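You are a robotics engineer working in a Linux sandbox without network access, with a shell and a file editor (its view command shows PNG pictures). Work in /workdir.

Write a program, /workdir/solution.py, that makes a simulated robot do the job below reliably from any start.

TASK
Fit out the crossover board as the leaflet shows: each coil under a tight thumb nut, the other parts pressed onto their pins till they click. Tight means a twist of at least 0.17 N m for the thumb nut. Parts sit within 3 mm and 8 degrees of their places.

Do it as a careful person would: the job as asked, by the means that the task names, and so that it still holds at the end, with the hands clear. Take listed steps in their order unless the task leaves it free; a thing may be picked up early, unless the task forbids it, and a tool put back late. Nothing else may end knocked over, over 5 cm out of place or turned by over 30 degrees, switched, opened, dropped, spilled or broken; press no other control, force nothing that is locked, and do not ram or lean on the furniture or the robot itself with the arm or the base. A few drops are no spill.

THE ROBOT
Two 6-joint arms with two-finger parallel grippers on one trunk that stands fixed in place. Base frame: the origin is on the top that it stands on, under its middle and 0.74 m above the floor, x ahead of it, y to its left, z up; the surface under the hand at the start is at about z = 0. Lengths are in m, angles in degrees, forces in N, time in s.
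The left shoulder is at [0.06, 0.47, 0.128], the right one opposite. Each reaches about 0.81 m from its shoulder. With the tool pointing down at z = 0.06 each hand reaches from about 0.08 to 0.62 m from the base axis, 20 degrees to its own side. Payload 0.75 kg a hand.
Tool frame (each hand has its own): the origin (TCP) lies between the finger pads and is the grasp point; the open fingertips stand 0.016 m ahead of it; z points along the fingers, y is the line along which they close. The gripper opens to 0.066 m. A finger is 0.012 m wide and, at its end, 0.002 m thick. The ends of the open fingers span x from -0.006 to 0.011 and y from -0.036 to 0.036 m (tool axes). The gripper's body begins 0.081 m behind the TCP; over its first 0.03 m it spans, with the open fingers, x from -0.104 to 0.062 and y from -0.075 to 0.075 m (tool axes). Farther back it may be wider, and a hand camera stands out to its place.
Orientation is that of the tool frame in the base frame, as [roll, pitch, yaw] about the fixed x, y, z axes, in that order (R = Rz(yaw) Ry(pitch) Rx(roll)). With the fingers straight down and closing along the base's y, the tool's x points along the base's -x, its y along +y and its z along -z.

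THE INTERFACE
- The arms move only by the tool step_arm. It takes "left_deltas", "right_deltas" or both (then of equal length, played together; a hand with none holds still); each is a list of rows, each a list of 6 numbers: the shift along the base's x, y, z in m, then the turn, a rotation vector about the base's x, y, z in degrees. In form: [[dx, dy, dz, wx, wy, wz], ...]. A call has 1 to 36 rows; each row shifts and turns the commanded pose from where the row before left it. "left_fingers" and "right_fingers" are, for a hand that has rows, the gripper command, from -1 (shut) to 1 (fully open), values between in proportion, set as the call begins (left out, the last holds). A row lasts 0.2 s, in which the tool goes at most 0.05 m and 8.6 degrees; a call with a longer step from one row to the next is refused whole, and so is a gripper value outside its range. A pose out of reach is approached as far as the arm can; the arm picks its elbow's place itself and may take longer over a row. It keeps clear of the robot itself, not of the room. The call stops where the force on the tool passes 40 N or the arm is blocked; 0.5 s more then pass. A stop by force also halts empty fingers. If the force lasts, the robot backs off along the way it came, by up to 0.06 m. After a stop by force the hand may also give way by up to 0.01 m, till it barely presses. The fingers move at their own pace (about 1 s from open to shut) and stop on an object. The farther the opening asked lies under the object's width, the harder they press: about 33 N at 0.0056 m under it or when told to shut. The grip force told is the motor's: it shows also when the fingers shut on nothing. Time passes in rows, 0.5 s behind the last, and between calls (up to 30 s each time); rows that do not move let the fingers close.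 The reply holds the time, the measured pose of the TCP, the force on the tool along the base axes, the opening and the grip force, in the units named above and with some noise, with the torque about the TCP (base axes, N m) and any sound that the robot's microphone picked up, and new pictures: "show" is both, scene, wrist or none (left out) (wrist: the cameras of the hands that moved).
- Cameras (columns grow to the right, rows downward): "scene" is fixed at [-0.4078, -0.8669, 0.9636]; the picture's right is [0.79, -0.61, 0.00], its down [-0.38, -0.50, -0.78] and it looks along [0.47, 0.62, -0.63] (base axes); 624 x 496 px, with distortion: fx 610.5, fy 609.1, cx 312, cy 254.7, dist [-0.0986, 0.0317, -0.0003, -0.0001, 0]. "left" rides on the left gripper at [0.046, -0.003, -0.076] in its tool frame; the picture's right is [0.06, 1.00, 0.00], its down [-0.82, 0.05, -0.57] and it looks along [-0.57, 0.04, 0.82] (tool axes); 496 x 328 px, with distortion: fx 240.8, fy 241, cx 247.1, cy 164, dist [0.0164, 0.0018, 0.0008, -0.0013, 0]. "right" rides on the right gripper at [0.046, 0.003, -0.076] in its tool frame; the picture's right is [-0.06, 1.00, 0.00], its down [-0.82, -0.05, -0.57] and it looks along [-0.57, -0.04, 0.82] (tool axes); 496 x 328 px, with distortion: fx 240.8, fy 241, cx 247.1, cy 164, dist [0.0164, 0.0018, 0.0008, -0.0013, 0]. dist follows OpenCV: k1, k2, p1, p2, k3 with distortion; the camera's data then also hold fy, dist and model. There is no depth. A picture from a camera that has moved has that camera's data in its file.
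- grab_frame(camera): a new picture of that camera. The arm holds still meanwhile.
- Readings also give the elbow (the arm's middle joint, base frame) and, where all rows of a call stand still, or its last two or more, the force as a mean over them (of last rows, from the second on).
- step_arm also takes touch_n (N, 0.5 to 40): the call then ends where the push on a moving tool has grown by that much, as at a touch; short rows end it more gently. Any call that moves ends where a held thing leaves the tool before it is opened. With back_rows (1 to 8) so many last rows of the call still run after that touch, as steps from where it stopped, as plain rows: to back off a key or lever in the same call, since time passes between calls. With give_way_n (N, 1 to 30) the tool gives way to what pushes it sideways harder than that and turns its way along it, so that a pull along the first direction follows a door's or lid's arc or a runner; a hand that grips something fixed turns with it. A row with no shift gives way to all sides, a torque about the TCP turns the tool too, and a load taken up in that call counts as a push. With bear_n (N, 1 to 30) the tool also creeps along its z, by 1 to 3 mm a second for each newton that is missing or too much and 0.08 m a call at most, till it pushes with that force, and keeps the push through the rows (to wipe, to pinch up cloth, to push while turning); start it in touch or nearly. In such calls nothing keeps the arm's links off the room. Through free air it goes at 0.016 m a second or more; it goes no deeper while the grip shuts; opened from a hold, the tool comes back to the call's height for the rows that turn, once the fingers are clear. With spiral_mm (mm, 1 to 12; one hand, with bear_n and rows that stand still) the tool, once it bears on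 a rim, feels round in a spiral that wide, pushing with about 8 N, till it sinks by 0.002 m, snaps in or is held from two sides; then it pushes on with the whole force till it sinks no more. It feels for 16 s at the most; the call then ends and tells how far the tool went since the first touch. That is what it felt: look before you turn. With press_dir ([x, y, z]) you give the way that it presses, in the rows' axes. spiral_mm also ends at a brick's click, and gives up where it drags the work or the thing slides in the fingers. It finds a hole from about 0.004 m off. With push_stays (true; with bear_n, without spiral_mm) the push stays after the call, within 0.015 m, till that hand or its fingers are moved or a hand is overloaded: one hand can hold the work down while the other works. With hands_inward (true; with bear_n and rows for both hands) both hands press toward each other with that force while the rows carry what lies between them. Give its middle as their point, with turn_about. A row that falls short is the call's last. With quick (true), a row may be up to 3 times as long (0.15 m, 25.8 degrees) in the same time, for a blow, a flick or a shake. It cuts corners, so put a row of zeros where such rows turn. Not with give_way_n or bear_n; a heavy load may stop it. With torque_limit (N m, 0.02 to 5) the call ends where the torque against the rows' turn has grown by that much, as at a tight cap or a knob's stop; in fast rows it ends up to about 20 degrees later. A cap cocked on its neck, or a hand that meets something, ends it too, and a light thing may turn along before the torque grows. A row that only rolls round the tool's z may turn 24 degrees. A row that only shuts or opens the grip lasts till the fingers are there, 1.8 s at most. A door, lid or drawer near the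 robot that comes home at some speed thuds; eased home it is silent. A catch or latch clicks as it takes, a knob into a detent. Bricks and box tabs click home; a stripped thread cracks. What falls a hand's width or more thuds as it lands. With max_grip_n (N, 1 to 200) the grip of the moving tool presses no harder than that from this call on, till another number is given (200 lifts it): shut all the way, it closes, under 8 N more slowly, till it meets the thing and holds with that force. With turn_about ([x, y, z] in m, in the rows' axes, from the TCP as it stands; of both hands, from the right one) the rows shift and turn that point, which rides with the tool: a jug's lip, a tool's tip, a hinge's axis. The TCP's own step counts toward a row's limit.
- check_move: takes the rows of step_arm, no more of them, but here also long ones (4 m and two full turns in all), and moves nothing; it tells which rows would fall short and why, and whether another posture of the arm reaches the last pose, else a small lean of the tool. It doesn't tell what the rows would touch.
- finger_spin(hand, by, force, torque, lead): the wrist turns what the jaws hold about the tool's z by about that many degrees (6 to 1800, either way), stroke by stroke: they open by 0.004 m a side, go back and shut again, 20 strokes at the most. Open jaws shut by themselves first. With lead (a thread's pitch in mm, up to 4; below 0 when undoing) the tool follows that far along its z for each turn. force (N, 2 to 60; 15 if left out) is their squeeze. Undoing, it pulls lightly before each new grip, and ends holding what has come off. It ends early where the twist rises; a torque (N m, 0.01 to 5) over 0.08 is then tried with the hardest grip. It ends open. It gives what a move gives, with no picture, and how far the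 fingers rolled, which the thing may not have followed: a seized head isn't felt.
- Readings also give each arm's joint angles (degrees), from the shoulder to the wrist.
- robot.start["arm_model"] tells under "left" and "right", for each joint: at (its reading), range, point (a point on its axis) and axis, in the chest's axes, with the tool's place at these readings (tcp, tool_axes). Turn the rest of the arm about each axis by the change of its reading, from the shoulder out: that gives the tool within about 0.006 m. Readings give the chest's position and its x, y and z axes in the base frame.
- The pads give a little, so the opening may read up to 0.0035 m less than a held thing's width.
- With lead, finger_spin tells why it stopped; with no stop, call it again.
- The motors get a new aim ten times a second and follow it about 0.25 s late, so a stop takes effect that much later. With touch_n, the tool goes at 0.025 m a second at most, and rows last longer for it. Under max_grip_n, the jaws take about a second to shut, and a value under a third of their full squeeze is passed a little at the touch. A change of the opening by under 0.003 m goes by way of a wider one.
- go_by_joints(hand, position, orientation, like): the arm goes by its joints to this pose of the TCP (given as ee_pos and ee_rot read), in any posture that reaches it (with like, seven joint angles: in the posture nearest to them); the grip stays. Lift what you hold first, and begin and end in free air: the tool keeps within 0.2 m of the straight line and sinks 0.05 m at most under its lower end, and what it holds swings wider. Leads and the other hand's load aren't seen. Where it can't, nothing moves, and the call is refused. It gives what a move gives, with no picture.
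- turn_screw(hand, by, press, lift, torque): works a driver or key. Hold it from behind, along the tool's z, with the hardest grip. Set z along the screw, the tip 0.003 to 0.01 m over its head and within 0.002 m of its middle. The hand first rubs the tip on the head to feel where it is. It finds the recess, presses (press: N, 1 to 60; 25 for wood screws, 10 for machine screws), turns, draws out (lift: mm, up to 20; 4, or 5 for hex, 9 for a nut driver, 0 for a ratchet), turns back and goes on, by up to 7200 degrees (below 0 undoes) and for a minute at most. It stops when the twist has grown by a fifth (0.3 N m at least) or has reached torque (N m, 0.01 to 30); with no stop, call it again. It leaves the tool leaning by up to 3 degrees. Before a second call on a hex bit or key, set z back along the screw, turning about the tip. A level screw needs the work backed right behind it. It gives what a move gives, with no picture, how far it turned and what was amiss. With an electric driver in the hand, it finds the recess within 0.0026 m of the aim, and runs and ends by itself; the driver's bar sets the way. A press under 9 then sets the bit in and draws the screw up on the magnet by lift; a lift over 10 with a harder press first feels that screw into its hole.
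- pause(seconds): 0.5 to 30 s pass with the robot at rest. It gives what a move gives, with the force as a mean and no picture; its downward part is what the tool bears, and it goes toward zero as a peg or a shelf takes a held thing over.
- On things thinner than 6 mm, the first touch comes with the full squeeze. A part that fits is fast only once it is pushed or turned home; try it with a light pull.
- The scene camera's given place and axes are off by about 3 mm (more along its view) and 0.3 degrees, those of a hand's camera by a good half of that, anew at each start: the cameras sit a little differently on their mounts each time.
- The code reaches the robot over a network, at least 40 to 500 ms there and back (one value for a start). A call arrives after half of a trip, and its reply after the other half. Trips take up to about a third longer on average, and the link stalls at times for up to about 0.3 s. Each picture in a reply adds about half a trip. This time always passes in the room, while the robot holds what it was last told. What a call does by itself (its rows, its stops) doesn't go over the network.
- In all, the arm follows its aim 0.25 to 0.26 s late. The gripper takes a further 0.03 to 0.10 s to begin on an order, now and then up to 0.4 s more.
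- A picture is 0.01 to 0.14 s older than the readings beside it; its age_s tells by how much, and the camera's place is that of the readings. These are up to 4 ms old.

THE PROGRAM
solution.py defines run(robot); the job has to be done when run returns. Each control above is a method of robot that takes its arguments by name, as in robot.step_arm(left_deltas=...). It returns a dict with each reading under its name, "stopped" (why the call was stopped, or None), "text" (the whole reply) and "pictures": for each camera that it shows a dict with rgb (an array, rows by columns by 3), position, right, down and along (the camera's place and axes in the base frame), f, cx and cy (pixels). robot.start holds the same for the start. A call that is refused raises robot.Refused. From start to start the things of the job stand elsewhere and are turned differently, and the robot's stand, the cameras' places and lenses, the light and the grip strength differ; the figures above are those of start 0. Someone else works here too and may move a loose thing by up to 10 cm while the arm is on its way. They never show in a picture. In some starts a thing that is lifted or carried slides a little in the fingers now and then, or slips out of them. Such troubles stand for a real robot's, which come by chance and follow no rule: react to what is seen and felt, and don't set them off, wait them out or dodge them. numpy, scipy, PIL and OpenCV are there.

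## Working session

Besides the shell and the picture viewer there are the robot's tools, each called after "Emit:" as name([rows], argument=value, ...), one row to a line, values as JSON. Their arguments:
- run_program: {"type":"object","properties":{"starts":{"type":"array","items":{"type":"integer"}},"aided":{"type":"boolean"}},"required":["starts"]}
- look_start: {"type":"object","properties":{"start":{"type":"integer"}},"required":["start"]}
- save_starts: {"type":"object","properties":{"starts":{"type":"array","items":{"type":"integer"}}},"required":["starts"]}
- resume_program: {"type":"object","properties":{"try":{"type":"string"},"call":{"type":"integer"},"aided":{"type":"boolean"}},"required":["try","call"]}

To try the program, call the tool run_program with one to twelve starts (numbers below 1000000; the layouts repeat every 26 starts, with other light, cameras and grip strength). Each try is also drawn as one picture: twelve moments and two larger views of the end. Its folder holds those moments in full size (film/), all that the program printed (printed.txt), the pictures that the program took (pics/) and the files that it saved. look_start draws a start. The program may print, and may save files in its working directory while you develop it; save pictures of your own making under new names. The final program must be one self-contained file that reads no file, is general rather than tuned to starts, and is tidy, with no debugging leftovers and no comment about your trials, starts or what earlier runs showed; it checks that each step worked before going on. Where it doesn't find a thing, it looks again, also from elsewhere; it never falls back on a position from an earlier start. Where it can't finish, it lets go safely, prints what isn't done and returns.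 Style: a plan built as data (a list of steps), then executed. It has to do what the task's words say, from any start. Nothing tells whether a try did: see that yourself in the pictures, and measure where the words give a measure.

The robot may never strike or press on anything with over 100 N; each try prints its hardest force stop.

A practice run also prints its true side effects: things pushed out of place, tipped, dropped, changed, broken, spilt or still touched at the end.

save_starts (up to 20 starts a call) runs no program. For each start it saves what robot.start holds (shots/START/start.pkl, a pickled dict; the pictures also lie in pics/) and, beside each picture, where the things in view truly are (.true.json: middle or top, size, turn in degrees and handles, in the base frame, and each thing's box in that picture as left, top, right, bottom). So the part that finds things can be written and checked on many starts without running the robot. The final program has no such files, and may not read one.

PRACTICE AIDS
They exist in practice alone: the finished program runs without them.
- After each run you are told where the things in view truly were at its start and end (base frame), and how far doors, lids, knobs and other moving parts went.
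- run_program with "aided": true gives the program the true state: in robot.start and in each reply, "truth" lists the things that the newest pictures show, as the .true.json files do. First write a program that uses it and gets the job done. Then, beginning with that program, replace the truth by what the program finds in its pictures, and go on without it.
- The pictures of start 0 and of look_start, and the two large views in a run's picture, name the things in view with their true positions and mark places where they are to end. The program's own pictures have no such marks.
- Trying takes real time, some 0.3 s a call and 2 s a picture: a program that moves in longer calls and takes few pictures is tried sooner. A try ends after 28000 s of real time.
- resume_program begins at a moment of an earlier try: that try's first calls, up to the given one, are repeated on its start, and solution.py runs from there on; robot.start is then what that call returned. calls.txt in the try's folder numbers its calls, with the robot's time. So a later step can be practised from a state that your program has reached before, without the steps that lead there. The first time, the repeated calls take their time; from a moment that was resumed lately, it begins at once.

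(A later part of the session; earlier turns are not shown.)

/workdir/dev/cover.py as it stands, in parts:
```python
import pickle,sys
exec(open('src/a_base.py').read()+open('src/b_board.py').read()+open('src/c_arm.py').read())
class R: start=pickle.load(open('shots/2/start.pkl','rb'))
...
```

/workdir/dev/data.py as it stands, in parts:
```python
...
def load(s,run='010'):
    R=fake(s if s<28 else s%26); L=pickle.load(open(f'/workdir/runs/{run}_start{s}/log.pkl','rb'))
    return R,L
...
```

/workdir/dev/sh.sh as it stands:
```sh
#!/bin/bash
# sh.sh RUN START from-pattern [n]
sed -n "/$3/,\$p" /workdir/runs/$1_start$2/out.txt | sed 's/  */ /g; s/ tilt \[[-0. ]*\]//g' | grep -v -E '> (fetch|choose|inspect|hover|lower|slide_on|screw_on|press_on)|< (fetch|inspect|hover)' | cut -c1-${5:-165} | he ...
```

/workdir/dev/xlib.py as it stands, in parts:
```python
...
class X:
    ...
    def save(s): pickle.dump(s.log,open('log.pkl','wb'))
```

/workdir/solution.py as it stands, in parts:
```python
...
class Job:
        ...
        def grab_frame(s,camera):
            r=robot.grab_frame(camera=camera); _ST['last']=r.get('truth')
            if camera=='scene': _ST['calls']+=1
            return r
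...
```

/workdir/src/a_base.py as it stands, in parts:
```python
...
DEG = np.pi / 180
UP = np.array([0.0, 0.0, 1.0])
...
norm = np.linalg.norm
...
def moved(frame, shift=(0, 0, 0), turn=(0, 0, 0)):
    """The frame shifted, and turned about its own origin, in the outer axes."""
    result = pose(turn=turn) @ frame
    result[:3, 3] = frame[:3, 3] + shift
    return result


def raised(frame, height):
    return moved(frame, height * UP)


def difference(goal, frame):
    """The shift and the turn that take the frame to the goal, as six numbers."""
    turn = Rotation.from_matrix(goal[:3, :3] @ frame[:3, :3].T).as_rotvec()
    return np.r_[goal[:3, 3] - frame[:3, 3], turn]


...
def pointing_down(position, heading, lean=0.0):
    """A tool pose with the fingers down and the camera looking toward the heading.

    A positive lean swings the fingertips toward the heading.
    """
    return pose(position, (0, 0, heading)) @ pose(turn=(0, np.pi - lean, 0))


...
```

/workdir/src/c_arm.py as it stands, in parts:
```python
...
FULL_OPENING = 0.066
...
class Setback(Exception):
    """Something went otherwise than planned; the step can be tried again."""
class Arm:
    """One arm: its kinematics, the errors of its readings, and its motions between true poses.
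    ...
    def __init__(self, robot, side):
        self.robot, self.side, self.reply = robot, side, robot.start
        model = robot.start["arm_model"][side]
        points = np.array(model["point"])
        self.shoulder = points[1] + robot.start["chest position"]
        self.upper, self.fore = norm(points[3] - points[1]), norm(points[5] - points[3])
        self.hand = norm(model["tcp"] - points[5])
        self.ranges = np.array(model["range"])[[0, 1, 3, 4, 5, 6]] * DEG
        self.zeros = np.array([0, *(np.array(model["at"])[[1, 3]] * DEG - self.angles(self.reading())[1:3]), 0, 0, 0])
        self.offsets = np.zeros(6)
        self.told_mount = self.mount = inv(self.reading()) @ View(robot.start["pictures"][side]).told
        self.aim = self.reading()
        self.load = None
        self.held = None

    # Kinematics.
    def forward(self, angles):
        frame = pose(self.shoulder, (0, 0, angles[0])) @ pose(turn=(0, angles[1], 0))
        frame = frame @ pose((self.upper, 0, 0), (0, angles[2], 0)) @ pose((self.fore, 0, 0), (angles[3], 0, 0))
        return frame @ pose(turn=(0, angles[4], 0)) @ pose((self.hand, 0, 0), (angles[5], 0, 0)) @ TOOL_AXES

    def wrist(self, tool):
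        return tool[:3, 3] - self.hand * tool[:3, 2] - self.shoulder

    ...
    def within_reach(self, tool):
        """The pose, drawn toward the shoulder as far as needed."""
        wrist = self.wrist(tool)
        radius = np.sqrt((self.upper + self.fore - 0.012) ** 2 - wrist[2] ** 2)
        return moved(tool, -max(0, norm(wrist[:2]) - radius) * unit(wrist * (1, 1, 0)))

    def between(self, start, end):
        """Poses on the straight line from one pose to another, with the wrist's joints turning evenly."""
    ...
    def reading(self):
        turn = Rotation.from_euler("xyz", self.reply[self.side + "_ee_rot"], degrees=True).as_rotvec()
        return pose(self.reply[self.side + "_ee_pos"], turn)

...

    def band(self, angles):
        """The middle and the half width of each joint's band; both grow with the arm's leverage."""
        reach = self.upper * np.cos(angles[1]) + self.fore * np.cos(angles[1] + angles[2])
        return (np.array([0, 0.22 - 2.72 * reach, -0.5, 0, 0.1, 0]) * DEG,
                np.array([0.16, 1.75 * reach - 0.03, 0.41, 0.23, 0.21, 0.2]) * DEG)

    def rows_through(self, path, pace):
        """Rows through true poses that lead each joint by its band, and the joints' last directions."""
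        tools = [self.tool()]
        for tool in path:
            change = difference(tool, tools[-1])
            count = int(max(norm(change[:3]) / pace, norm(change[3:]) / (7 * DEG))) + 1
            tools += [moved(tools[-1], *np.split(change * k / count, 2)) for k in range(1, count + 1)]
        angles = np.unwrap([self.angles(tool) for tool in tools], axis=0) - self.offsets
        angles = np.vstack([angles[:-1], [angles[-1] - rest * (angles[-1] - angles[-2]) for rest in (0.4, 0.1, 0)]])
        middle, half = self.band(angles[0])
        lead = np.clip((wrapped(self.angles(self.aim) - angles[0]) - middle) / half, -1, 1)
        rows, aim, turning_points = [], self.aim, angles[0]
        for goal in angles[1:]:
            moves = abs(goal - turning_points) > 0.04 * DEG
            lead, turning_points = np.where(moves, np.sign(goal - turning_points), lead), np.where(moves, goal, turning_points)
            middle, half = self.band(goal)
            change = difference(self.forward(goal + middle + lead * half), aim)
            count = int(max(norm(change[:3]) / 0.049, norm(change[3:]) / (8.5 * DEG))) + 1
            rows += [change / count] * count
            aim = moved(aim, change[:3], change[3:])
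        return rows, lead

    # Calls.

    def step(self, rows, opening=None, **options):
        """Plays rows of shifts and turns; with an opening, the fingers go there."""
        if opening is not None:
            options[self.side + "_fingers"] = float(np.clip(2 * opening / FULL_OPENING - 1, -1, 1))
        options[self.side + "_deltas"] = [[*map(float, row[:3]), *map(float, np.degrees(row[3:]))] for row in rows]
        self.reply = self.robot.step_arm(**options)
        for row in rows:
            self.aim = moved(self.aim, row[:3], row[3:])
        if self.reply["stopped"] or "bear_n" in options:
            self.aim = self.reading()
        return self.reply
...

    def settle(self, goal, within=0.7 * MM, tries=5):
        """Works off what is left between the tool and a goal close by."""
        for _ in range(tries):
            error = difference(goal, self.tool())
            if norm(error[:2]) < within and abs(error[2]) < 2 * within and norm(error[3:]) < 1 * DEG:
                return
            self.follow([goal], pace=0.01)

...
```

```bash
cd /workdir; dev/sh.sh 014 7 "> do.*nut" 22; dev/sh.sh 014 5 "> do" 24
```

```text
 178.5 > do Step(action='screw_on', name='thumb nut', place='L2')
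 178.5 < choose (G(left w25 c0.0), [356.2 34.1 44. ] yaw -29.0, True)
 182.3 83. l 12 o66 [472.9 247.3 70.6] t [ 0.2 -0.1] h-34.2 F 1.6 -0.4 4.5 Tz 0.04 w65.7 0.1 
 182.3 84. look 32
 182.3 find_at 0.99 [470.6 244.8 -0. ] yaw 6.1 moved [ 0.4 -1. 0. ]
 182.3 > grip G(left w25 c0.0) thumb nut@[470.6 244.8 -0. ] yaw 6.1
 184.4 85. l 6 o36 [467. 241.3 36. ] t [-0.4 -0.1] h-33.9 F -3.4 2.2 2.0 Tz -0.05 w35.9 0.1 
 185.7 86. l 3 [472.5 245.1 40.4] t [ 0.5 -0.2] h-34.0 F 2.7 -0.8 -5.0 Tz 0.04 w35.9 0.0 
 186.9 87. l 3 [469. 244.8 38. ] t [-0.1 -0.2] h-33.8 F -0.8 1.8 0.8 Tz 0.02 w35.9 0.0 
 188.2 88. l 3 [469.5 245.2 36.8] t [-0.4 0.4] h-33.9 F -7.6 4.5 0.5 Tz 0.02 w35.9 0.2 
 188.2 settle [ 3.6 3.5 2. 0.1 -0.4 0. ] -> [ 1.1 -0.5 1.2 -0.4 -0.4 -0. ] 3
 190.0 89. l 6 [471.9 243.7 19.3] t [ 0.2 -0.3] h-33.9 F 2.0 -1.4 4.5 Tz 0.01 w35.9 0.1 
 190.0 < lower -0.0006
 191.2 90. l 3 [471.4 244.8 19.5] t [ 0. -0.2] h-33.9 F 5.4 -3.6 -2.5 Tz 0.02 w35.9 0.3 
 191.2 settle [-1.3 1.1 0.6 0.3 0.2 -0. ] -> [-0.8 -0.1 0.5 0.2 0. -0. ] 1
 192.2 91. l 1 {'max_grip_n': 200} o0 [471.7 245.4 19.2] t [0.2 0.1] h-34.0 F 12.3 -6.6 0.9 Tz 0.02 w23.7 21.7 
 194.5 92. l 13 [433.3 170.8 109. ] t [-0.6 0.8] h-46.3 F 13.7 -9.8 0.6 Tz 0.01 w0.0 17.3 row 8 (left hand): the held thing left the tool; the commanded pose is now 
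 194.5 ! hover stopped in row 8 (left hand): the held thing left the tool; the commanded pose is now the measured one
 194.5 ! screw_on stopped in row 8 (left hand): the held thing left the tool; the commanded pose is now the measured one
 194.5 ! do stopped in row 8 (left hand): the held thing left the tool; the commanded pose is now the measured one
 194.5 Traceback (most recent call last):
 File "solution.py", line 1331, in run
 136.2 > do Step(action='slide_on', name='medium coil', place='L2')
 136.2 < choose (G(left w40 c0.0), [361. 32.3 22. ] yaw -30.1, True)
 169.5 66. l 17 o66 [465.7 350.9 80. ] t [ 0.1 -0.4] h-20.4 F 1.4 -0.3 4.4 Tz -0.06 w65.8 0.1 
 169.5 67. look 30
 169.5 find_at 0.05 [477.8 365.1 -0.8] yaw -0.7 moved [11.6 12.4 -0. ]
 169.5 > search_near [0.5 0.4 0. ]
 175.6 68. l 23 o66 [494.9 412.1 190.1] t [ 6.7 13.6] h-115.8 F -0.9 -0.3 -4.7 Tz -0.05 w65.8 0.1 
 175.6 69. look 31
 179.8 70. l 14 o66 [423.8 405.7 186.9] t [-9.4 11.3] h-51.5 F 9.7 -2.8 0.7 Tz -0.07 w65.8 0.1 
 179.8 71. look 32
 184.1 72. l 15 o66 [402.9 330.5 185.8] t [-14.3 -4.6] h19.0 F -1.6 0.9 0.4 Tz 0.02 w65.8 0.0 
 184.1 73. look 33
 188.3 74. l 14 o66 [459.6 286.8 186.5] t [ -1.5 -14.8] h83.8 F -9.4 3.3 -2.3 Tz -0.06 w65.8 0.1 
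 188.3 75. look 34
 188.3 found medium coil@[527.4 407.8 -0.5] yaw 1.4
 188.3 ! inspect it was no longer there
 188.3 ! fetch it was no longer there
 188.3 ! do it was no longer there
 188.3 Traceback (most recent call last):
 File "solution.py", line 1331, in run
 try: _run(P())
 ~~~~^^^^^
 File "solution.py", line 1243, in run
 job.do(step)
```

```bash
cd /workdir; ls runs/014_start7/film runs/014_start7/pics | tail -22; tail -5 runs/014_start7/calls.txt; cat runs/014_start7/printed.txt | tail -3 | cut -c1-300
```

```text
065_left.json
065_left.png
067_left.json
067_left.png
070_left.json
070_left.png
072_left.json
072_left.png
074_left.json
074_left.png
077_left.json
077_left.png
079_left.json
079_left.png
081_left.json
081_left.png
084_left.json
084_left.png
090_left.json
090_left.png
104_left.json
104_left.png
88 188.2 s step_arm
89 190.0 s step_arm
90 191.2 s step_arm
91 192.2 s step_arm
92 194.5 s step_arm
    raise Setback(self.reply["stopped"])
<run_path>.Setback: stopped in row 8 (left hand): the held thing left the tool; the commanded pose is now the measured one
```

View /workdir/runs/014_start7/film.png

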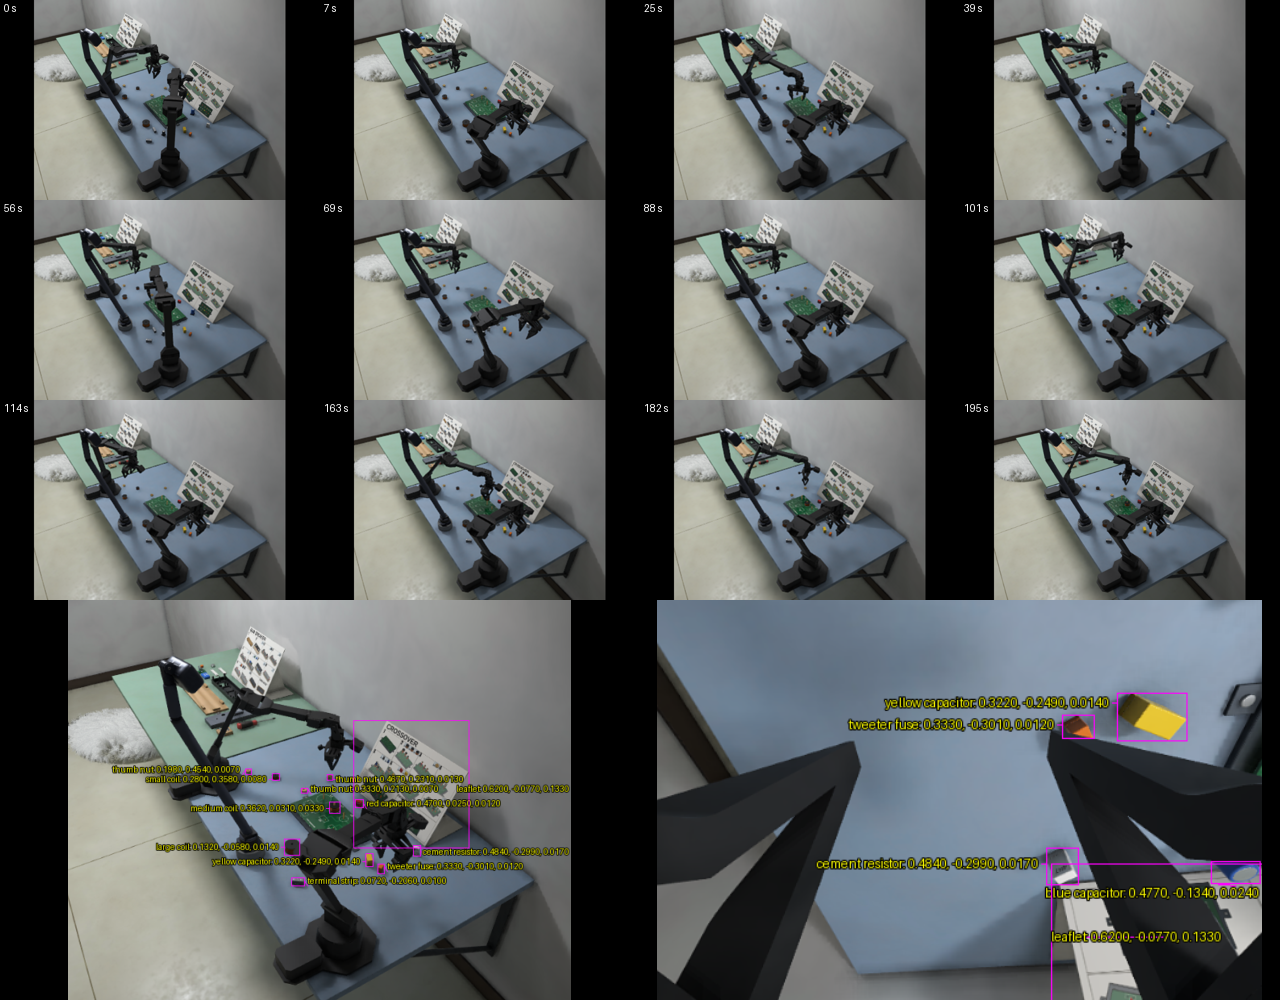

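```bash
cd /workdir; cat > dev/x5.py <<'E'
def run(robot):
    ims=[]
    def look():
        r=robot.grab_frame(camera='left'); ims.append(np.asarray(r['pictures']['left']['rgb']))
        print([(t['centre'],t['yaw'],t['tilt']) for t in r['truth'] if t['name']=='thumb nut' and t['centre'][0]>0.4])
    look()
    for i in range(5):
        r=robot.step_arm(left_deltas=[[0,0,0.01,0,0,0]]*2); print(r['left_ee_pos'],r['left_grip_width'],r['stopped'],[l for l in r['text'].split('\n') if 'sound' in l or 'heard' in l]); look()
    from PIL import Image
    Image.fromarray(np.vstack([np.hstack(ims[:3]),np.hstack(ims[3:6])]).astype(np.uint8)).save('seq.png')
E
cat src/a_base.py dev/x5.py > solution.py
```

```text
(no output)
```

Emit:
resume_program(try="014_start7", call=91, aided=true)

```text
start 7: the program ran to its end; ended at 197 s after 11 calls; force stops 0; side effects: none; picture: runs/015_start7/film.png
truly, at the start (base frame, m): large coil middle [0.132, -0.058, 0.014], turned 51.0 degrees; medium coil middle [0.135, 0.301, 0.011], turned -145.0 degrees; small coil middle [0.28, 0.358, 0.008], turned -59.0 degrees; thumb nut middle [0.333, 0.213, 0.007], turned 178.0 degrees; thumb nut middle [0.478, 0.241, 0.007], turned -133.0 degrees; thumb nut middle [0.198, 0.454, 0.007], turned -94.0 degrees; blue capacitor middle [0.477, -0.134, 0.024], turned -144.0 degrees; black capacitor middle [0.184, -0.204, 0.018], turned 111.0 degrees; yellow capacitor middle [0.322, -0.249, 0.014], turned 65.0 degrees; red capacitor middle [0.47, 0.025, 0.012], turned 115.0 degrees; tweeter fuse middle [0.333, -0.301, 0.012], turned 27.0 degrees; cement resistor middle [0.235, -0.186, 0.017], turned 154.0 degrees; cement resistor middle [0.484, -0.299, 0.017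], turned 123.0 degrees; terminal strip middle [0.151, -0.141, 0.01], turned -101.0 degrees; terminal strip middle [0.072, -0.206, 0.01], turned -37.0 degrees; leaflet middle [0.62, -0.077, 0.133], turned -87.0 degrees
truly, at the end (base frame, m): large coil middle [0.132, -0.058, 0.014], turned 51.0 degrees; medium coil middle [0.362, 0.031, 0.033], turned -141.0 degrees; small coil middle [0.28, 0.358, 0.008], turned -59.0 degrees; thumb nut middle [0.333, 0.213, 0.007], turned 178.0 degrees; thumb nut middle [0.475, 0.243, 0.007], turned -141.0 degrees; thumb nut middle [0.198, 0.454, 0.007], turned -94.0 degrees; blue capacitor middle [0.477, -0.134, 0.024], turned -144.0 degrees; yellow capacitor middle [0.322, -0.249, 0.014], turned 65.0 degrees; red capacitor middle [0.47, 0.025, 0.012], turned 115.0 degrees; tweeter fuse middle [0.333, -0.301, 0.012], turned 27.0 degrees; cement resistor middle [0.484, -0.299, 0.017], turned 123.0 degrees; terminal strip middle [0.072, -0.206, 0.01], turned -37.0 degrees; leaflet middle [0.62, -0.077, 0.133], turned -87.0 degrees
[([0.478, 0.241, 0.007], -134.0, 0)]
[0.473, 0.2365, 0.0313] 0.0246 None []
[([0.475, 0.243, 0.007], -141.0, 0)]
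[0.4755, 0.2352, 0.0408] 0.0 stopped in row 2 (left hand): the held thing left the tool; the commanded pose is now the measured one []
[([0.475, 0.243, 0.007], -141.0, 0)]
[0.4704, 0.2383, 0.0422] 0.0 None []
[([0.475, 0.243, 0.007], -141.0, 0)]
[0.4713, 0.2377, 0.0617] 0.0 None []
[([0.475, 0.243, 0.007], -141.0, 0)]
[0.472, 0.2374, 0.0822] 0.0 None []
[([0.475, 0.243, 0.007], -141.0, 0)]
```

View /workdir/runs/015_start7/seq.png

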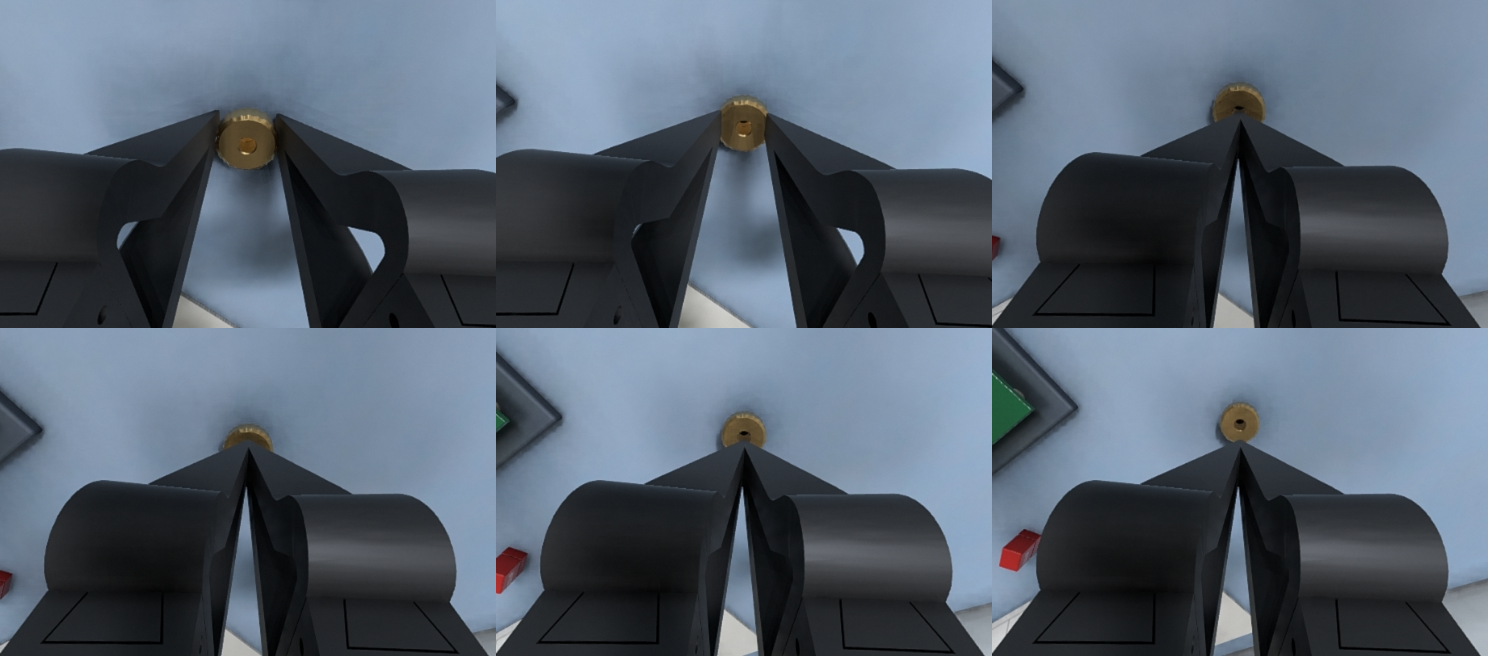

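```bash
cd /workdir; cat > dev/x5.py <<'E'
def run(robot):
    r=robot.step_arm(left_deltas=[[0]*6],left_fingers=-1,max_grip_n=200)
    R=Rotation.from_euler('xyz',r['left_ee_rot'],degrees=True).as_matrix(); z=R[:,2]
    def truth():
        r=robot.grab_frame(camera='left')
        return [(t['centre'],t['yaw']) for t in r['truth'] if t['name']=='thumb nut' and t['centre'][2]>0.03]
    def roll(a,n,**k):
        r=robot.step_arm(left_deltas=[[0,0,0,*map(float,z*a/n)]]*n,**k)
        print(a,r['left_joint angles'][-1],r['left_ee_pos'],r['left_wrist_torque'][2],r['left_grip_width'],r['left_grip_force'],(r['stopped'] or '')[:20],[l for l in r['text'].split('\n') if 'sound' in l or 'heard' in l],truth())
    roll(80,10)
    for i in range(8): roll(8,2)
    for i in range(14): roll(4,2)
E
cat src/a_base.py dev/x5.py > solution.py
```

```text
(no output)
```

Emit:
resume_program(try="014_start1", call=142, aided=true)

```text
start 1: the program ran to its end; ended at 323 s after 47 calls; force stops 0; side effects: xo nut2 is still touched; picture: runs/016_start1/film.png
truly, at the start (base frame, m): large coil middle [0.453, 0.388, 0.014], turned -175.0 degrees; medium coil middle [0.343, 0.29, 0.011], turned -58.0 degrees; small coil middle [0.212, 0.214, 0.008], turned 153.0 degrees; thumb nut middle [0.387, 0.215, 0.007], turned -163.0 degrees; thumb nut middle [0.452, 0.02, 0.007], turned 47.0 degrees; thumb nut middle [0.474, 0.288, 0.007], turned 55.0 degrees; blue capacitor middle [0.306, -0.231, 0.024], turned -38.0 degrees; black capacitor middle [0.136, -0.145, 0.018], turned -92.0 degrees; yellow capacitor middle [0.382, -0.274, 0.014], turned -72.0 degrees; red capacitor middle [0.364, -0.321, 0.012], turned 165.0 degrees; tweeter fuse middle [0.462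, -0.193, 0.012], turned -30.0 degrees; cement resistor middle [0.451, -0.246, 0.017], turned -18.0 degrees; cement resistor middle [0.319, -0.334, 0.017], turned 75.0 degrees; terminal strip middle [0.447, -0.085, 0.01], turned 96.0 degrees; terminal strip middle [0.385, -0.4, 0.01], turned 134.0 degrees; leaflet middle [0.59, -0.075, 0.133], turned -91.0 degrees
truly, at the end (base frame, m): large coil middle [0.453, 0.388, 0.014], turned -175.0 degrees; medium coil middle [0.363, 0.032, 0.033], turned 25.0 degrees; small coil middle [0.212, 0.214, 0.008], turned 153.0 degrees; thumb nut middle [0.387, 0.215, 0.007], turned -163.0 degrees; thumb nut middle [0.452, 0.02, 0.007], turned 47.0 degrees; thumb nut middle [0.362, 0.032, 0.051], turned 39.0 degrees; blue capacitor middle [0.306, -0.231, 0.024], turned -38.0 degrees; black capacitor middle [0.136, -0.145, 0.018], turned -92.0 degrees; yellow capacitor middle [0.382, -0.274, 0.014], turned -72.0 degrees; red capacitor middle [0.364, -0.321, 0.012], turned 165.0 degrees; tweeter fuse middle [0.462, -0.193, 0.012], turned -30.0 degrees; cement resistor middle [0.451, -0.246, 0.017], turned -18.0 degrees; cement resistor middle [0.319, -0.334, 0.017], turned 75.0 degrees; terminal strip middle [0.447, -0.085, 0.01], turned 96.0 degrees; terminal strip middle [0.385, -0.4, 0.01], turned 134.0 degrees; leaflet middle [0.59, -0.075, 0.133], turned -91.0 degrees
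80 80.7 [0.3651, 0.0319, 0.0609] 0.11 0.0232 33.1  [] [([0.362, 0.032, 0.051], 158.0)]
8 72.8 [0.3652, 0.0311, 0.0611] 0.14 0.0231 33.1  [] [([0.362, 0.032, 0.051], 150.0)]
8 64.6 [0.3655, 0.0305, 0.0612] 0.1 0.0231 32.7  [] [([0.362, 0.032, 0.051], 142.0)]
8 56.1 [0.3655, 0.0298, 0.0609] 0.07 0.0231 33.2  [] [([0.362, 0.032, 0.051], 134.0)]
8 48.4 [0.3654, 0.0292, 0.061] 0.08 0.0231 32.6  [] [([0.362, 0.032, 0.051], 126.0)]
8 40.2 [0.3651, 0.0285, 0.061] 0.11 0.0231 32.7  [] [([0.362, 0.032, 0.051], 119.0)]
8 32.3 [0.3648, 0.0281, 0.0611] 0.07 0.0231 32.6  [] [([0.362, 0.032, 0.051], 111.0)]
8 24.2 [0.3643, 0.0277, 0.0611] 0.06 0.0231 33.0  [] [([0.362, 0.032, 0.051], 103.0)]
8 16.4 [0.3638, 0.0272, 0.0612] 0.1 0.0231 32.8  [] [([0.362, 0.032, 0.051], 95.0)]
4 12.2 [0.3628, 0.0275, 0.0611] 0.04 0.0231 33.4  [] [([0.362, 0.032, 0.051], 91.0)]
4 8.2 [0.3626, 0.0274, 0.0611] 0.05 0.0231 33.2  [] [([0.362, 0.032, 0.051], 87.0)]
4 4.0 [0.3624, 0.0273, 0.0611] 0.03 0.0231 32.4  [] [([0.362, 0.032, 0.051], 83.0)]
4 -0.1 [0.3623, 0.0272, 0.0614] 0.02 0.0231 33.1  [] [([0.362, 0.032, 0.051], 79.0)]
4 -3.8 [0.3621, 0.0272, 0.0614] 0.03 0.0231 32.7  [] [([0.362, 0.032, 0.051], 75.0)]
4 -7.6 [0.3619, 0.0271, 0.0614] 0.09 0.0231 33.2  [] [([0.362, 0.032, 0.051], 71.0)]
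4 -11.8 [0.3615, 0.0273, 0.0611] 0.0 0.0231 32.8  [] [([0.362, 0.032, 0.051], 67.0)]
4 -15.7 [0.3613, 0.0272, 0.0611] 0.03 0.0231 33.0  [] [([0.362, 0.032, 0.051], 63.0)]
4 -19.6 [0.3611, 0.0272, 0.0611] 0.04 0.0231 33.2  [] [([0.362, 0.032, 0.051], 60.0)]
4 -23.9 [0.3609, 0.027, 0.0613] 0.05 0.0231 32.9  [] [([0.362, 0.032, 0.051], 55.0)]
4 -27.8 [0.3607, 0.027, 0.0612] 0.02 0.0231 33.1  [] [([0.362, 0.032, 0.051], 51.0)]
4 -32.0 [0.3605, 0.027, 0.0612] 0.02 0.0231 32.9  [] [([0.362, 0.032, 0.051], 47.0)]
4 -35.5 [0.3605, 0.0271, 0.0611] 0.09 0.0231 32.8  [] [([0.362, 0.032, 0.051], 44.0)]
4 -39.7 [0.3604, 0.0271, 0.0611] 0.01 0.0231 32.9  [] [([0.362, 0.032, 0.051], 39.0)]
```

```bash
cd /workdir; sed -i 's/    roll(80,10)/    roll(80,10); roll(120,15)/; s/    for i in range(8): roll(8,2)//; s/range(14): roll(4,2)/range(26): roll(4,2)/' dev/x5.py; cat src/a_base.py dev/x5.py > solution.py
```

```text
(no output)
```

Emit:
resume_program(try="014_start1", call=142, aided=true)

```text
start 1: the program ran to its end; ended at 331 s after 57 calls; force stops 0; side effects: xo nut2 is still touched; picture: runs/017_start1/film.png
truly, at the start (base frame, m): large coil middle [0.453, 0.388, 0.014], turned -175.0 degrees; medium coil middle [0.343, 0.29, 0.011], turned -58.0 degrees; small coil middle [0.212, 0.214, 0.008], turned 153.0 degrees; thumb nut middle [0.387, 0.215, 0.007], turned -163.0 degrees; thumb nut middle [0.452, 0.02, 0.007], turned 47.0 degrees; thumb nut middle [0.474, 0.288, 0.007], turned 55.0 degrees; blue capacitor middle [0.306, -0.231, 0.024], turned -38.0 degrees; black capacitor middle [0.136, -0.145, 0.018], turned -92.0 degrees; yellow capacitor middle [0.382, -0.274, 0.014], turned -72.0 degrees; red capacitor middle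 [0.364, -0.321, 0.012], turned 165.0 degrees; tweeter fuse middle [0.462, -0.193, 0.012], turned -30.0 degrees; cement resistor middle [0.451, -0.246, 0.017], turned -18.0 degrees; cement resistor middle [0.319, -0.334, 0.017], turned 75.0 degrees; terminal strip middle [0.447, -0.085, 0.01], turned 96.0 degrees; terminal strip middle [0.385, -0.4, 0.01], turned 134.0 degrees; leaflet middle [0.59, -0.075, 0.133], turned -91.0 degrees
truly, at the end (base frame, m): large coil middle [0.453, 0.388, 0.014], turned -175.0 degrees; medium coil middle [0.363, 0.033, 0.033], turned 26.0 degrees; small coil middle [0.212, 0.214, 0.008], turned 153.0 degrees; thumb nut middle [0.387, 0.215, 0.007], turned -163.0 degrees; thumb nut middle [0.362, 0.032, 0.05], turned -23.0 degrees; blue capacitor middle [0.306, -0.231, 0.024], turned -38.0 degrees; black capacitor middle [0.136, -0.145, 0.018], turned -92.0 degrees; yellow capacitor middle [0.382, -0.274, 0.014], turned -72.0 degrees; red capacitor middle [0.364, -0.321, 0.012], turned 165.0 degrees; tweeter fuse middle [0.462, -0.193, 0.012], turned -30.0 degrees; cement resistor middle [0.451, -0.246, 0.017], turned -18.0 degrees; cement resistor middle [0.319, -0.334, 0.017], turned 75.0 degrees; terminal strip middle [0.385, -0.4, 0.01], turned 134.0 degrees; leaflet middle [0.59, -0.075, 0.133], turned -91.0 degrees
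80 80.6 [0.3651, 0.0318, 0.0609] 0.07 0.0232 33.1  [] [([0.362, 0.032, 0.051], 158.0)]
120 -39.8 [0.3602, 0.0265, 0.0611] 0.06 0.0231 33.1  [] [([0.362, 0.032, 0.051], 39.0)]
4 -43.5 [0.36, 0.0265, 0.0611] 0.05 0.0231 32.7  [] [([0.362, 0.032, 0.051], 35.0)]
4 -47.4 [0.3598, 0.0266, 0.061] 0.06 0.0231 33.2  [] [([0.362, 0.032, 0.051], 31.0)]
4 -51.4 [0.3596, 0.0267, 0.0611] 0.03 0.0231 33.2  [] [([0.362, 0.032, 0.051], 27.0)]
4 -55.5 [0.3594, 0.0267, 0.0611] 0.1 0.0231 33.0  [] [([0.362, 0.032, 0.051], 23.0)]
4 -59.4 [0.3592, 0.0268, 0.0611] 0.08 0.0231 33.0  [] [([0.362, 0.032, 0.051], 20.0)]
4 -63.2 [0.3591, 0.0271, 0.0609] 0.13 0.0231 33.4  [] [([0.362, 0.032, 0.051], 16.0)]
4 -66.5 [0.359, 0.0272, 0.0609] 0.12 0.0231 32.7  [] [([0.362, 0.032, 0.05], 12.0)]
4 -70.7 [0.3588, 0.0274, 0.0609] 0.18 0.0231 32.9  [] [([0.362, 0.032, 0.05], 9.0)]
4 -74.5 [0.3587, 0.0276, 0.0609] 0.21 0.0231 33.1  [] [([0.362, 0.032, 0.05], 5.0)]
4 -78.4 [0.3586, 0.0277, 0.0608] 0.21 0.0231 33.1  [] [([0.362, 0.032, 0.05], 1.0)]
4 -82.3 [0.3585, 0.0278, 0.0608] 0.19 0.0231 33.2  [] [([0.362, 0.032, 0.05], -2.0)]
4 -86.1 [0.3584, 0.028, 0.0608] 0.23 0.0231 32.6  [] [([0.362, 0.032, 0.05], -6.0)]
4 -90.2 [0.3583, 0.0282, 0.0609] 0.23 0.0231 33.3  [] [([0.362, 0.032, 0.05], -10.0)]
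4 -94.0 [0.358, 0.0281, 0.0609] 0.24 0.0231 32.7  [] [([0.362, 0.032, 0.05], -14.0)]
4 -98.0 [0.3581, 0.0284, 0.0609] 0.29 0.0232 32.6  [] [([0.362, 0.032, 0.05], -17.0)]
4 -101.4 [0.3582, 0.0286, 0.0608] 0.41 0.0232 32.5  [] [([0.362, 0.032, 0.05], -19.0)]
4 -105.3 [0.3583, 0.0289, 0.0609] 0.4 0.0237 32.8  [] [([0.362, 0.032, 0.05], -22.0)]
4 -109.7 [0.3592, 0.0293, 0.061] 0.37 0.0238 32.7  [] [([0.362, 0.032, 0.05], -23.0)]
4 -113.8 [0.3599, 0.0295, 0.0609] 0.27 0.0237 32.8  [] [([0.362, 0.032, 0.05], -23.0)]
4 -118.5 [0.3602, 0.0296, 0.0609] 0.23 0.0237 32.8  [] [([0.362, 0.032, 0.05], -23.0)]
4 -122.9 [0.3601, 0.0296, 0.0609] 0.12 0.0237 32.8  [] [([0.362, 0.032, 0.05], -23.0)]
4 -126.9 [0.3601, 0.0296, 0.0609] 0.15 0.0234 33.2  [] [([0.362, 0.032, 0.05], -22.0)]
4 -130.1 [0.3609, 0.0296, 0.0609] 0.25 0.0233 32.6  [] [([0.362, 0.032, 0.05], -23.0)]
4 -133.6 [0.3612, 0.0296, 0.0609] 0.3 0.0233 33.0  [] [([0.362, 0.032, 0.05], -23.0)]
4 -137.1 [0.3614, 0.0295, 0.061] 0.37 0.0232 32.9  [] [([0.362, 0.032, 0.05], -23.0)]
4 -141.0 [0.3621, 0.0295, 0.061] 0.41 0.0235 32.6  [] [([0.362, 0.032, 0.05], -23.0)]
```

```bash
cd /workdir; python3 - <<'E'
s=open('src/c_arm.py').read()
a=s.index("    def band(self, angles):"); b=s.index("    def settle(self")
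s=s[:a]+'''    def band(self, angles):
        """The middle and the half width of each joint's band; both grow with the arm's leverage."""
        reach = self.upper * np.cos(angles[1]) + self.fore * np.cos(angles[1] + angles[2])
        return (np.array([0, 0.22 - 2.72 * reach, -0.5, 0, 0.1, 0]) * DEG,
                np.array([0.16, 1.75 * reach - 0.03, 0.41, 0.23, 0.21, 0.2]) * DEG * self.scale)

    def rows_through(self, path, pace):
        """Rows through true poses. Each joint is led by its band as it moves, and not at all in the end."""
        tools = [self.tool()]
        for tool in path:
            change = difference(tool, tools[-1])
            count = int(max(norm(change[:3]) / pace, norm(change[3:]) / (7 * DEG))) + 1
            tools += [moved(tools[-1], *np.split(change * k / count, 2)) for k in range(1, count + 1)]
        angles = np.unwrap([self.angles(tool) for tool in tools], axis=0) - self.offsets
        last, goals = angles[0], [*angles[1:-1], *(angles[-1] - np.outer(self.ease, angles[-1] - angles[-2]))]
        lead, aims = np.zeros(6), [self.aim]
        for goal in goals:
            moves = abs(goal - last) > self.least * DEG
            lead, last = np.where(moves, np.sign(goal - last), lead), np.where(moves, goal, last)
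            middle, half = self.band(goal)
            aims.append(self.forward(goal + middle + lead * half))
        aims.append(self.forward(goal + middle))
        rows = []
        for change in map(difference, aims[1:], aims):
            count = int(max(norm(change[:3]) / 0.049, norm(change[3:]) / (8.5 * DEG))) + 1
            rows += [change / count] * count
        return rows

    # Calls.

    def step(self, rows, opening=None, **options):
        """Plays rows of shifts and turns; with an opening, the fingers go there."""
        if opening is not None:
            options[self.side + "_fingers"] = float(np.clip(2 * opening / FULL_OPENING - 1, -1, 1))
        options[self.side + "_deltas"] = [[*map(float, row[:3]), *map(float, np.degrees(row[3:]))] for row in rows]
        self.reply = self.robot.step_arm(**options)
        for row in rows:
            self.aim = moved(self.aim, row[:3], row[3:])
        if self.reply["stopped"] or "bear_n" in options:
            self.aim = self.reading()
        return self.reply

    def push(self, path, pace, **options):
        """Moves through true poses, though something may hold the tool back."""
        rows = self.rows_through(path, pace)
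        for first in range(0, len(rows), 36):
            if self.step(rows[first:first + 36], **options)["stopped"]:
                raise Setback(self.reply["stopped"])

    def follow(self, path, pace=0.04, **options):
        """Moves through true poses in free air, where the joints show how the aim really lies."""
        self.push(path, pace, **options)
        angles = self.angles(self.reading())
        centred = self.forward(angles + self.band(angles)[0])
        self.aim = moved(self.aim, *np.split(self.trust * difference(centred, self.aim), 2))

'''+s[b:]
s=s.replace("        self.load = None\n","        self.load = None\n        self.scale,self.ease,self.least,self.trust=1,(0.4,0.1,0,0),0.04,1\n",1)
open('src/c_arm.py','w').write(s)
E
cat > dev/x3.py <<'E'
import pickle
np.set_printoptions(suppress=True,linewidth=200,precision=1)
W=lambda a,b:np.array([a,a,a,b,b,b])
VAR=[(W(1,1),(.4,.1,0,0),.04,1),(W(1,1),(.4,.1,0,0),.04,.4),(W(1,.5),(.4,.1,0,0),.04,.4),(W(1,.5),(.4,.1,0,0),.12,.4),(W(.85,.5),(.4,.1,0,0),.08,.6),(W(1,.5),(.55,.25,.08,0,0),.08,0.15)]
def run(robot):
    LOG=[]; rng=np.random.default_rng(int(abs(robot.start['left_ee_pos'][0])*1e4)); sc=np.array([1000]*3+[57.3]*3)
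    arms=[Arm(robot,s) for s in('left','right')]
    for a in arms: a.follow([pointing_down((0.28,0.85*a.shoulder[1],0.16),0)])
    for arm in arms:
      sg=np.sign(arm.shoulder[1])
      for i in range(12):
        v=i%len(VAR); arm.scale,arm.ease,arm.least,arm.trust=VAR[v]
        r=rng.uniform(0.4,0.585); az=-sg*rng.uniform(50,70)*DEG
        p=arm.shoulder*(1,1,0)+(r*np.cos(az),r*np.sin(az),0.115)
        g=pointing_down(p,az+rng.uniform(-2,2)); g=arm.within_reach(g)
        E=[]
        def rec(): E.append(difference(g,arm.tool())*sc)
        arm.follow(arm.between(arm.tool(),raised(g,0.012))); g0=g; g=raised(g,0.012); rec(); g=g0
        arm.follow([g],pace=0.006); rec()
        for k in range(2): arm.follow([g],pace=0.01); rec()
        g=raised(g,-0.012); arm.follow([g],pace=0.005); rec()
        turn=-np.sign(arm.angles(g)[5])*140*DEG
        arm.step([np.r_[0,0,0,arm.aim[:3,2]*turn/7]]*7); g=moved(g,turn=-turn*UP); rec()
        LOG.append((v,norm(arm.wrist(g)[:2]),np.array(E)))
      arm.follow(arm.between(arm.tool(),pointing_down((0.28,0.85*arm.shoulder[1],0.16),0)))
    pickle.dump(LOG,open('log.pkl','wb'))
E
cat src/a_base.py src/b_board.py src/c_arm.py dev/x3.py > solution.py
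```

```text
(no output)
```

Emit:
run_program(starts=[0,1,3,5])

```text
start 0: the program ran to its end; ended at 388 s after 149 calls; force stops 0; side effects: none; picture: runs/018_start0/film.png
truly, at the start (base frame, m): large coil middle [0.478, 0.372, 0.014], turned 171.0 degrees; small coil middle [0.273, 0.169, 0.008], turned 30.0 degrees; thumb nut middle [0.322, 0.127, 0.007], turned -179.0 degrees; thumb nut middle [0.329, 0.231, 0.007], turned 107.0 degrees; thumb nut middle [0.136, 0.042, 0.007], turned 28.0 degrees; blue capacitor middle [0.089, -0.007, 0.024], turned -176.0 degrees; black capacitor middle [0.232, -0.358, 0.018], turned -144.0 degrees; yellow capacitor middle [0.145, -0.325, 0.014], turned -70.0 degrees; red capacitor middle [0.465, -0.268, 0.012], turned -37.0 degrees; tweeter fuse middle [0.397, -0.231, 0.012], turned -123.0 degrees; cement resistor middle [0.445, -0.361, 0.017], turned 56.0 degrees; cement resistor middle [0.192, -0.251, 0.017], turned -136.0 degrees; terminal strip middle [0.103, -0.072, 0.01], turned 128.0 degrees; terminal strip middle [0.303, -0.299, 0.01], turned -91.0 degrees; leaflet middle [0.542, -0.012, 0.133], turned -90.0 degrees
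truly, at the end (base frame, m): large coil middle [0.478, 0.372, 0.014], turned 171.0 degrees; small coil middle [0.273, 0.169, 0.008], turned 30.0 degrees; thumb nut middle [0.322, 0.127, 0.007], turned -179.0 degrees; thumb nut middle [0.329, 0.231, 0.007], turned 107.0 degrees; thumb nut middle [0.136, 0.042, 0.007], turned 28.0 degrees; blue capacitor middle [0.089, -0.007, 0.024], turned -176.0 degrees; black capacitor middle [0.232, -0.358, 0.018], turned -144.0 degrees; red capacitor middle [0.465, -0.268, 0.012], turned -37.0 degrees; tweeter fuse middle [0.397, -0.231, 0.012], turned -123.0 degrees; cement resistor middle [0.445, -0.361, 0.017], turned 56.0 degrees; terminal strip middle [0.103, -0.072, 0.01], turned 128.0 degrees; terminal strip middle [0.303, -0.299, 0.01], turned -91.0 degrees; cross screwdriver middle [0.36, 0.765, 0.015], turned 0.0 degrees; screw block middle [0.19, 0.765, 0.009], turned -90.0 degrees

start 1: the program ran to its end; ended at 384 s after 153 calls; force stops 0; side effects: none; picture: runs/018_start1/film.png
truly, at the start (base frame, m): large coil middle [0.453, 0.388, 0.014], turned -175.0 degrees; medium coil middle [0.343, 0.29, 0.011], turned -58.0 degrees; small coil middle [0.212, 0.214, 0.008], turned 153.0 degrees; thumb nut middle [0.387, 0.215, 0.007], turned -163.0 degrees; thumb nut middle [0.452, 0.02, 0.007], turned 47.0 degrees; thumb nut middle [0.474, 0.288, 0.007], turned 55.0 degrees; blue capacitor middle [0.306, -0.231, 0.024], turned -38.0 degrees; black capacitor middle [0.136, -0.145, 0.018], turned -92.0 degrees; yellow capacitor middle [0.382, -0.274, 0.014], turned -72.0 degrees; red capacitor middle [0.364, -0.321, 0.012], turned 165.0 degrees; tweeter fuse middle [0.462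, -0.193, 0.012], turned -30.0 degrees; cement resistor middle [0.451, -0.246, 0.017], turned -18.0 degrees; cement resistor middle [0.319, -0.334, 0.017], turned 75.0 degrees; terminal strip middle [0.447, -0.085, 0.01], turned 96.0 degrees; terminal strip middle [0.385, -0.4, 0.01], turned 134.0 degrees; leaflet middle [0.59, -0.075, 0.133], turned -91.0 degrees
truly, at the end (base frame, m): large coil middle [0.453, 0.388, 0.014], turned -175.0 degrees; medium coil middle [0.343, 0.29, 0.011], turned -58.0 degrees; small coil middle [0.212, 0.214, 0.008], turned 153.0 degrees; thumb nut middle [0.387, 0.215, 0.007], turned -163.0 degrees; thumb nut middle [0.452, 0.02, 0.007], turned 47.0 degrees; blue capacitor middle [0.306, -0.231, 0.024], turned -38.0 degrees; black capacitor middle [0.136, -0.145, 0.018], turned -92.0 degrees; yellow capacitor middle [0.382, -0.274, 0.014], turned -72.0 degrees; red capacitor middle [0.364, -0.321, 0.012], turned 165.0 degrees; tweeter fuse middle [0.462, -0.193, 0.012], turned -30.0 degrees; cement resistor middle [0.451, -0.246, 0.017], turned -18.0 degrees; cement resistor middle [0.319, -0.334, 0.017], turned 75.0 degrees; terminal strip middle [0.447, -0.085, 0.01], turned 96.0 degrees; terminal strip middle [0.385, -0.4, 0.01], turned 134.0 degrees; screw block middle [0.24, 0.815, 0.009], turned -90.0 degrees

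start 3: the program ran to its end; ended at 414 s after 152 calls; force stops 0; side effects: none; picture: runs/018_start3/film.png
truly, at the start (base frame, m): large coil middle [0.148, 0.021, 0.014], turned 166.0 degrees; medium coil middle [0.402, 0.391, 0.011], turned -10.0 degrees; small coil middle [0.368, 0.28, 0.008], turned 170.0 degrees; thumb nut middle [0.437, 0.173, 0.007], turned 4.0 degrees; thumb nut middle [0.322, 0.477, 0.007], turned 70.0 degrees; thumb nut middle [0.165, 0.253, 0.007], turned -73.0 degrees; blue capacitor middle [0.403, -0.326, 0.024], turned 28.0 degrees; black capacitor middle [0.482, -0.125, 0.018], turned -162.0 degrees; yellow capacitor middle [0.059, -0.115, 0.014], turned -141.0 degrees; red capacitor middle [0.311, -0.273, 0.012], turned 27.0 degrees; tweeter fuse middle [0.449, 0.064, 0.012], turned 110.0 degrees; cement resistor middle [0.482, -0.323, 0.017], turned -81.0 degrees; cement resistor middle [0.407, -0.196, 0.017], turned -176.0 degrees; terminal strip middle [0.47, -0.06, 0.01], turned 9.0 degrees; terminal strip middle [0.366, -0.436, 0.01], turned -82.0 degrees; leaflet middle [0.625, -0.016, 0.133], turned -92.0 degrees
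truly, at the end (base frame, m): large coil middle [0.148, 0.021, 0.014], turned 166.0 degrees; medium coil middle [0.402, 0.391, 0.011], turned -10.0 degrees; small coil middle [0.368, 0.28, 0.008], turned 170.0 degrees; thumb nut middle [0.437, 0.173, 0.007], turned 4.0 degrees; thumb nut middle [0.322, 0.477, 0.007], turned 70.0 degrees; blue capacitor middle [0.403, -0.326, 0.024], turned 28.0 degrees; black capacitor middle [0.482, -0.125, 0.018], turned -162.0 degrees; yellow capacitor middle [0.059, -0.115, 0.014], turned -141.0 degrees; red capacitor middle [0.311, -0.273, 0.012], turned 27.0 degrees; tweeter fuse middle [0.449, 0.064, 0.012], turned 110.0 degrees; cement resistor middle [0.482, -0.323, 0.017], turned -81.0 degrees; cement resistor middle [0.407, -0.196, 0.017], turned -176.0 degrees; terminal strip middle [0.47, -0.06, 0.01], turned 9.0 degrees; terminal strip middle [0.366, -0.436, 0.01], turned -82.0 degrees

start 5: the program ran to its end; ended at 404 s after 152 calls; force stops 0; side effects: none; picture: runs/018_start5/film.png
truly, at the start (base frame, m): large coil middle [0.168, 0.107, 0.014], turned -6.0 degrees; medium coil middle [0.469, 0.35, 0.011], turned 17.0 degrees; small coil middle [0.536, 0.321, 0.008], turned 151.0 degrees; thumb nut middle [0.464, 0.121, 0.007], turned -86.0 degrees; thumb nut middle [0.441, 0.214, 0.007], turned -157.0 degrees; thumb nut middle [0.412, 0.448, 0.007], turned 96.0 degrees; blue capacitor middle [0.111, -0.093, 0.024], turned 18.0 degrees; black capacitor middle [0.157, -0.057, 0.018], turned 72.0 degrees; yellow capacitor middle [0.426, -0.284, 0.014], turned 15.0 degrees; red capacitor middle [0.254, -0.382, 0.012], turned 154.0 degrees; tweeter fuse middle [0.31, -0.476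, 0.012], turned -160.0 degrees; cement resistor middle [0.143, -0.349, 0.017], turned -151.0 degrees; cement resistor middle [0.291, -0.234, 0.017], turned -99.0 degrees; terminal strip middle [0.174, -0.108, 0.01], turned -81.0 degrees; terminal strip middle [0.461, -0.17, 0.01], turned 170.0 degrees; leaflet middle [0.623, 0.001, 0.133], turned -90.0 degrees
truly, at the end (base frame, m): large coil middle [0.168, 0.107, 0.014], turned -6.0 degrees; small coil middle [0.536, 0.321, 0.008], turned 151.0 degrees; thumb nut middle [0.464, 0.121, 0.007], turned -86.0 degrees; thumb nut middle [0.441, 0.214, 0.007], turned -157.0 degrees; thumb nut middle [0.412, 0.448, 0.007], turned 96.0 degrees; blue capacitor middle [0.111, -0.093, 0.024], turned 18.0 degrees; black capacitor middle [0.157, -0.057, 0.018], turned 72.0 degrees; yellow capacitor middle [0.426, -0.284, 0.014], turned 15.0 degrees; red capacitor middle [0.254, -0.382, 0.012], turned 154.0 degrees; tweeter fuse middle [0.31, -0.476, 0.012], turned -160.0 degrees; cement resistor middle [0.143, -0.349, 0.017], turned -151.0 degrees; cement resistor middle [0.291, -0.234, 0.017], turned -99.0 degrees; terminal strip middle [0.174, -0.108, 0.01], turned -81.0 degrees; terminal strip middle [0.461, -0.17, 0.01], turned 170.0 degrees; screw block middle [0.24, 0.815, 0.009], turned -90.0 degrees
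```

```bash
cd /workdir; python3 - <<'E'
import pickle,numpy as np,glob
np.set_printoptions(suppress=True,precision=1,linewidth=160)
L=sum([pickle.load(open(f,'rb')) for f in glob.glob('/workdir/runs/018_*/log.pkl')],[])
for v in range(6):
    E=np.array([e for s,r,e in L if s==v]); print(v,'xy rms',np.sqrt((E[...,:2]**2).sum(2).mean(0)),'max',np.hypot(E[...,0],E[...,1]).max(0),'z rms',np.sqrt((E[...,2]**2).mean(0)),'zmean',E[...,2].mean(0))
E
```

```text
0 xy rms [2.  1.  1.1 1.1 1.1 1.2] max [4.4 1.7 1.7 2.  2.2 2.7] z rms [0.9 1.6 2.  1.4 1.4 1.4] zmean [-0.3  0.8 -0.4 -0.1  0.8 -0.3]
1 xy rms [1.7 1.  0.6 0.7 0.9 0.8] max [3.2 2.4 1.2 1.4 1.6 1.4] z rms [1.7 1.5 1.1 1.1 1.1 1.5] zmean [-0.6 -0.7 -0.4 -0.1 -0.1 -0.8]
2 xy rms [2.1 0.9 0.7 0.8 0.8 0.9] max [3.7 1.8 1.6 1.4 1.1 1.6] z rms [1.5 0.9 1.1 1.2 1.1 1.9] zmean [-0.6 -0.2 -0.4  0.4  0.3 -1.1]
3 xy rms [1.8 1.1 0.8 0.7 0.8 0.8] max [4.8 1.8 1.6 1.5 1.5 1.3] z rms [1.  1.1 1.  1.4 1.4 2. ] zmean [-0.2 -0.1 -0.3  0.1  0.3 -0.5]
4 xy rms [1.3 1.  0.8 0.8 0.7 0.7] max [3.  1.5 1.4 1.6 1.4 1.4] z rms [1.8 1.6 1.2 1.1 1.1 1.4] zmean [-0.4 -0.9  0.3 -0.2 -0.3 -0.4]
5 xy rms [1.9 1.  0.7 0.8 0.9 0.8] max [4.8 1.9 1.3 1.3 1.7 1.2] z rms [2.7 2.6 1.3 1.3 1.3 2. ] zmean [ 1.   1.8  0.7 -0.   0.8 -0.1]
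```

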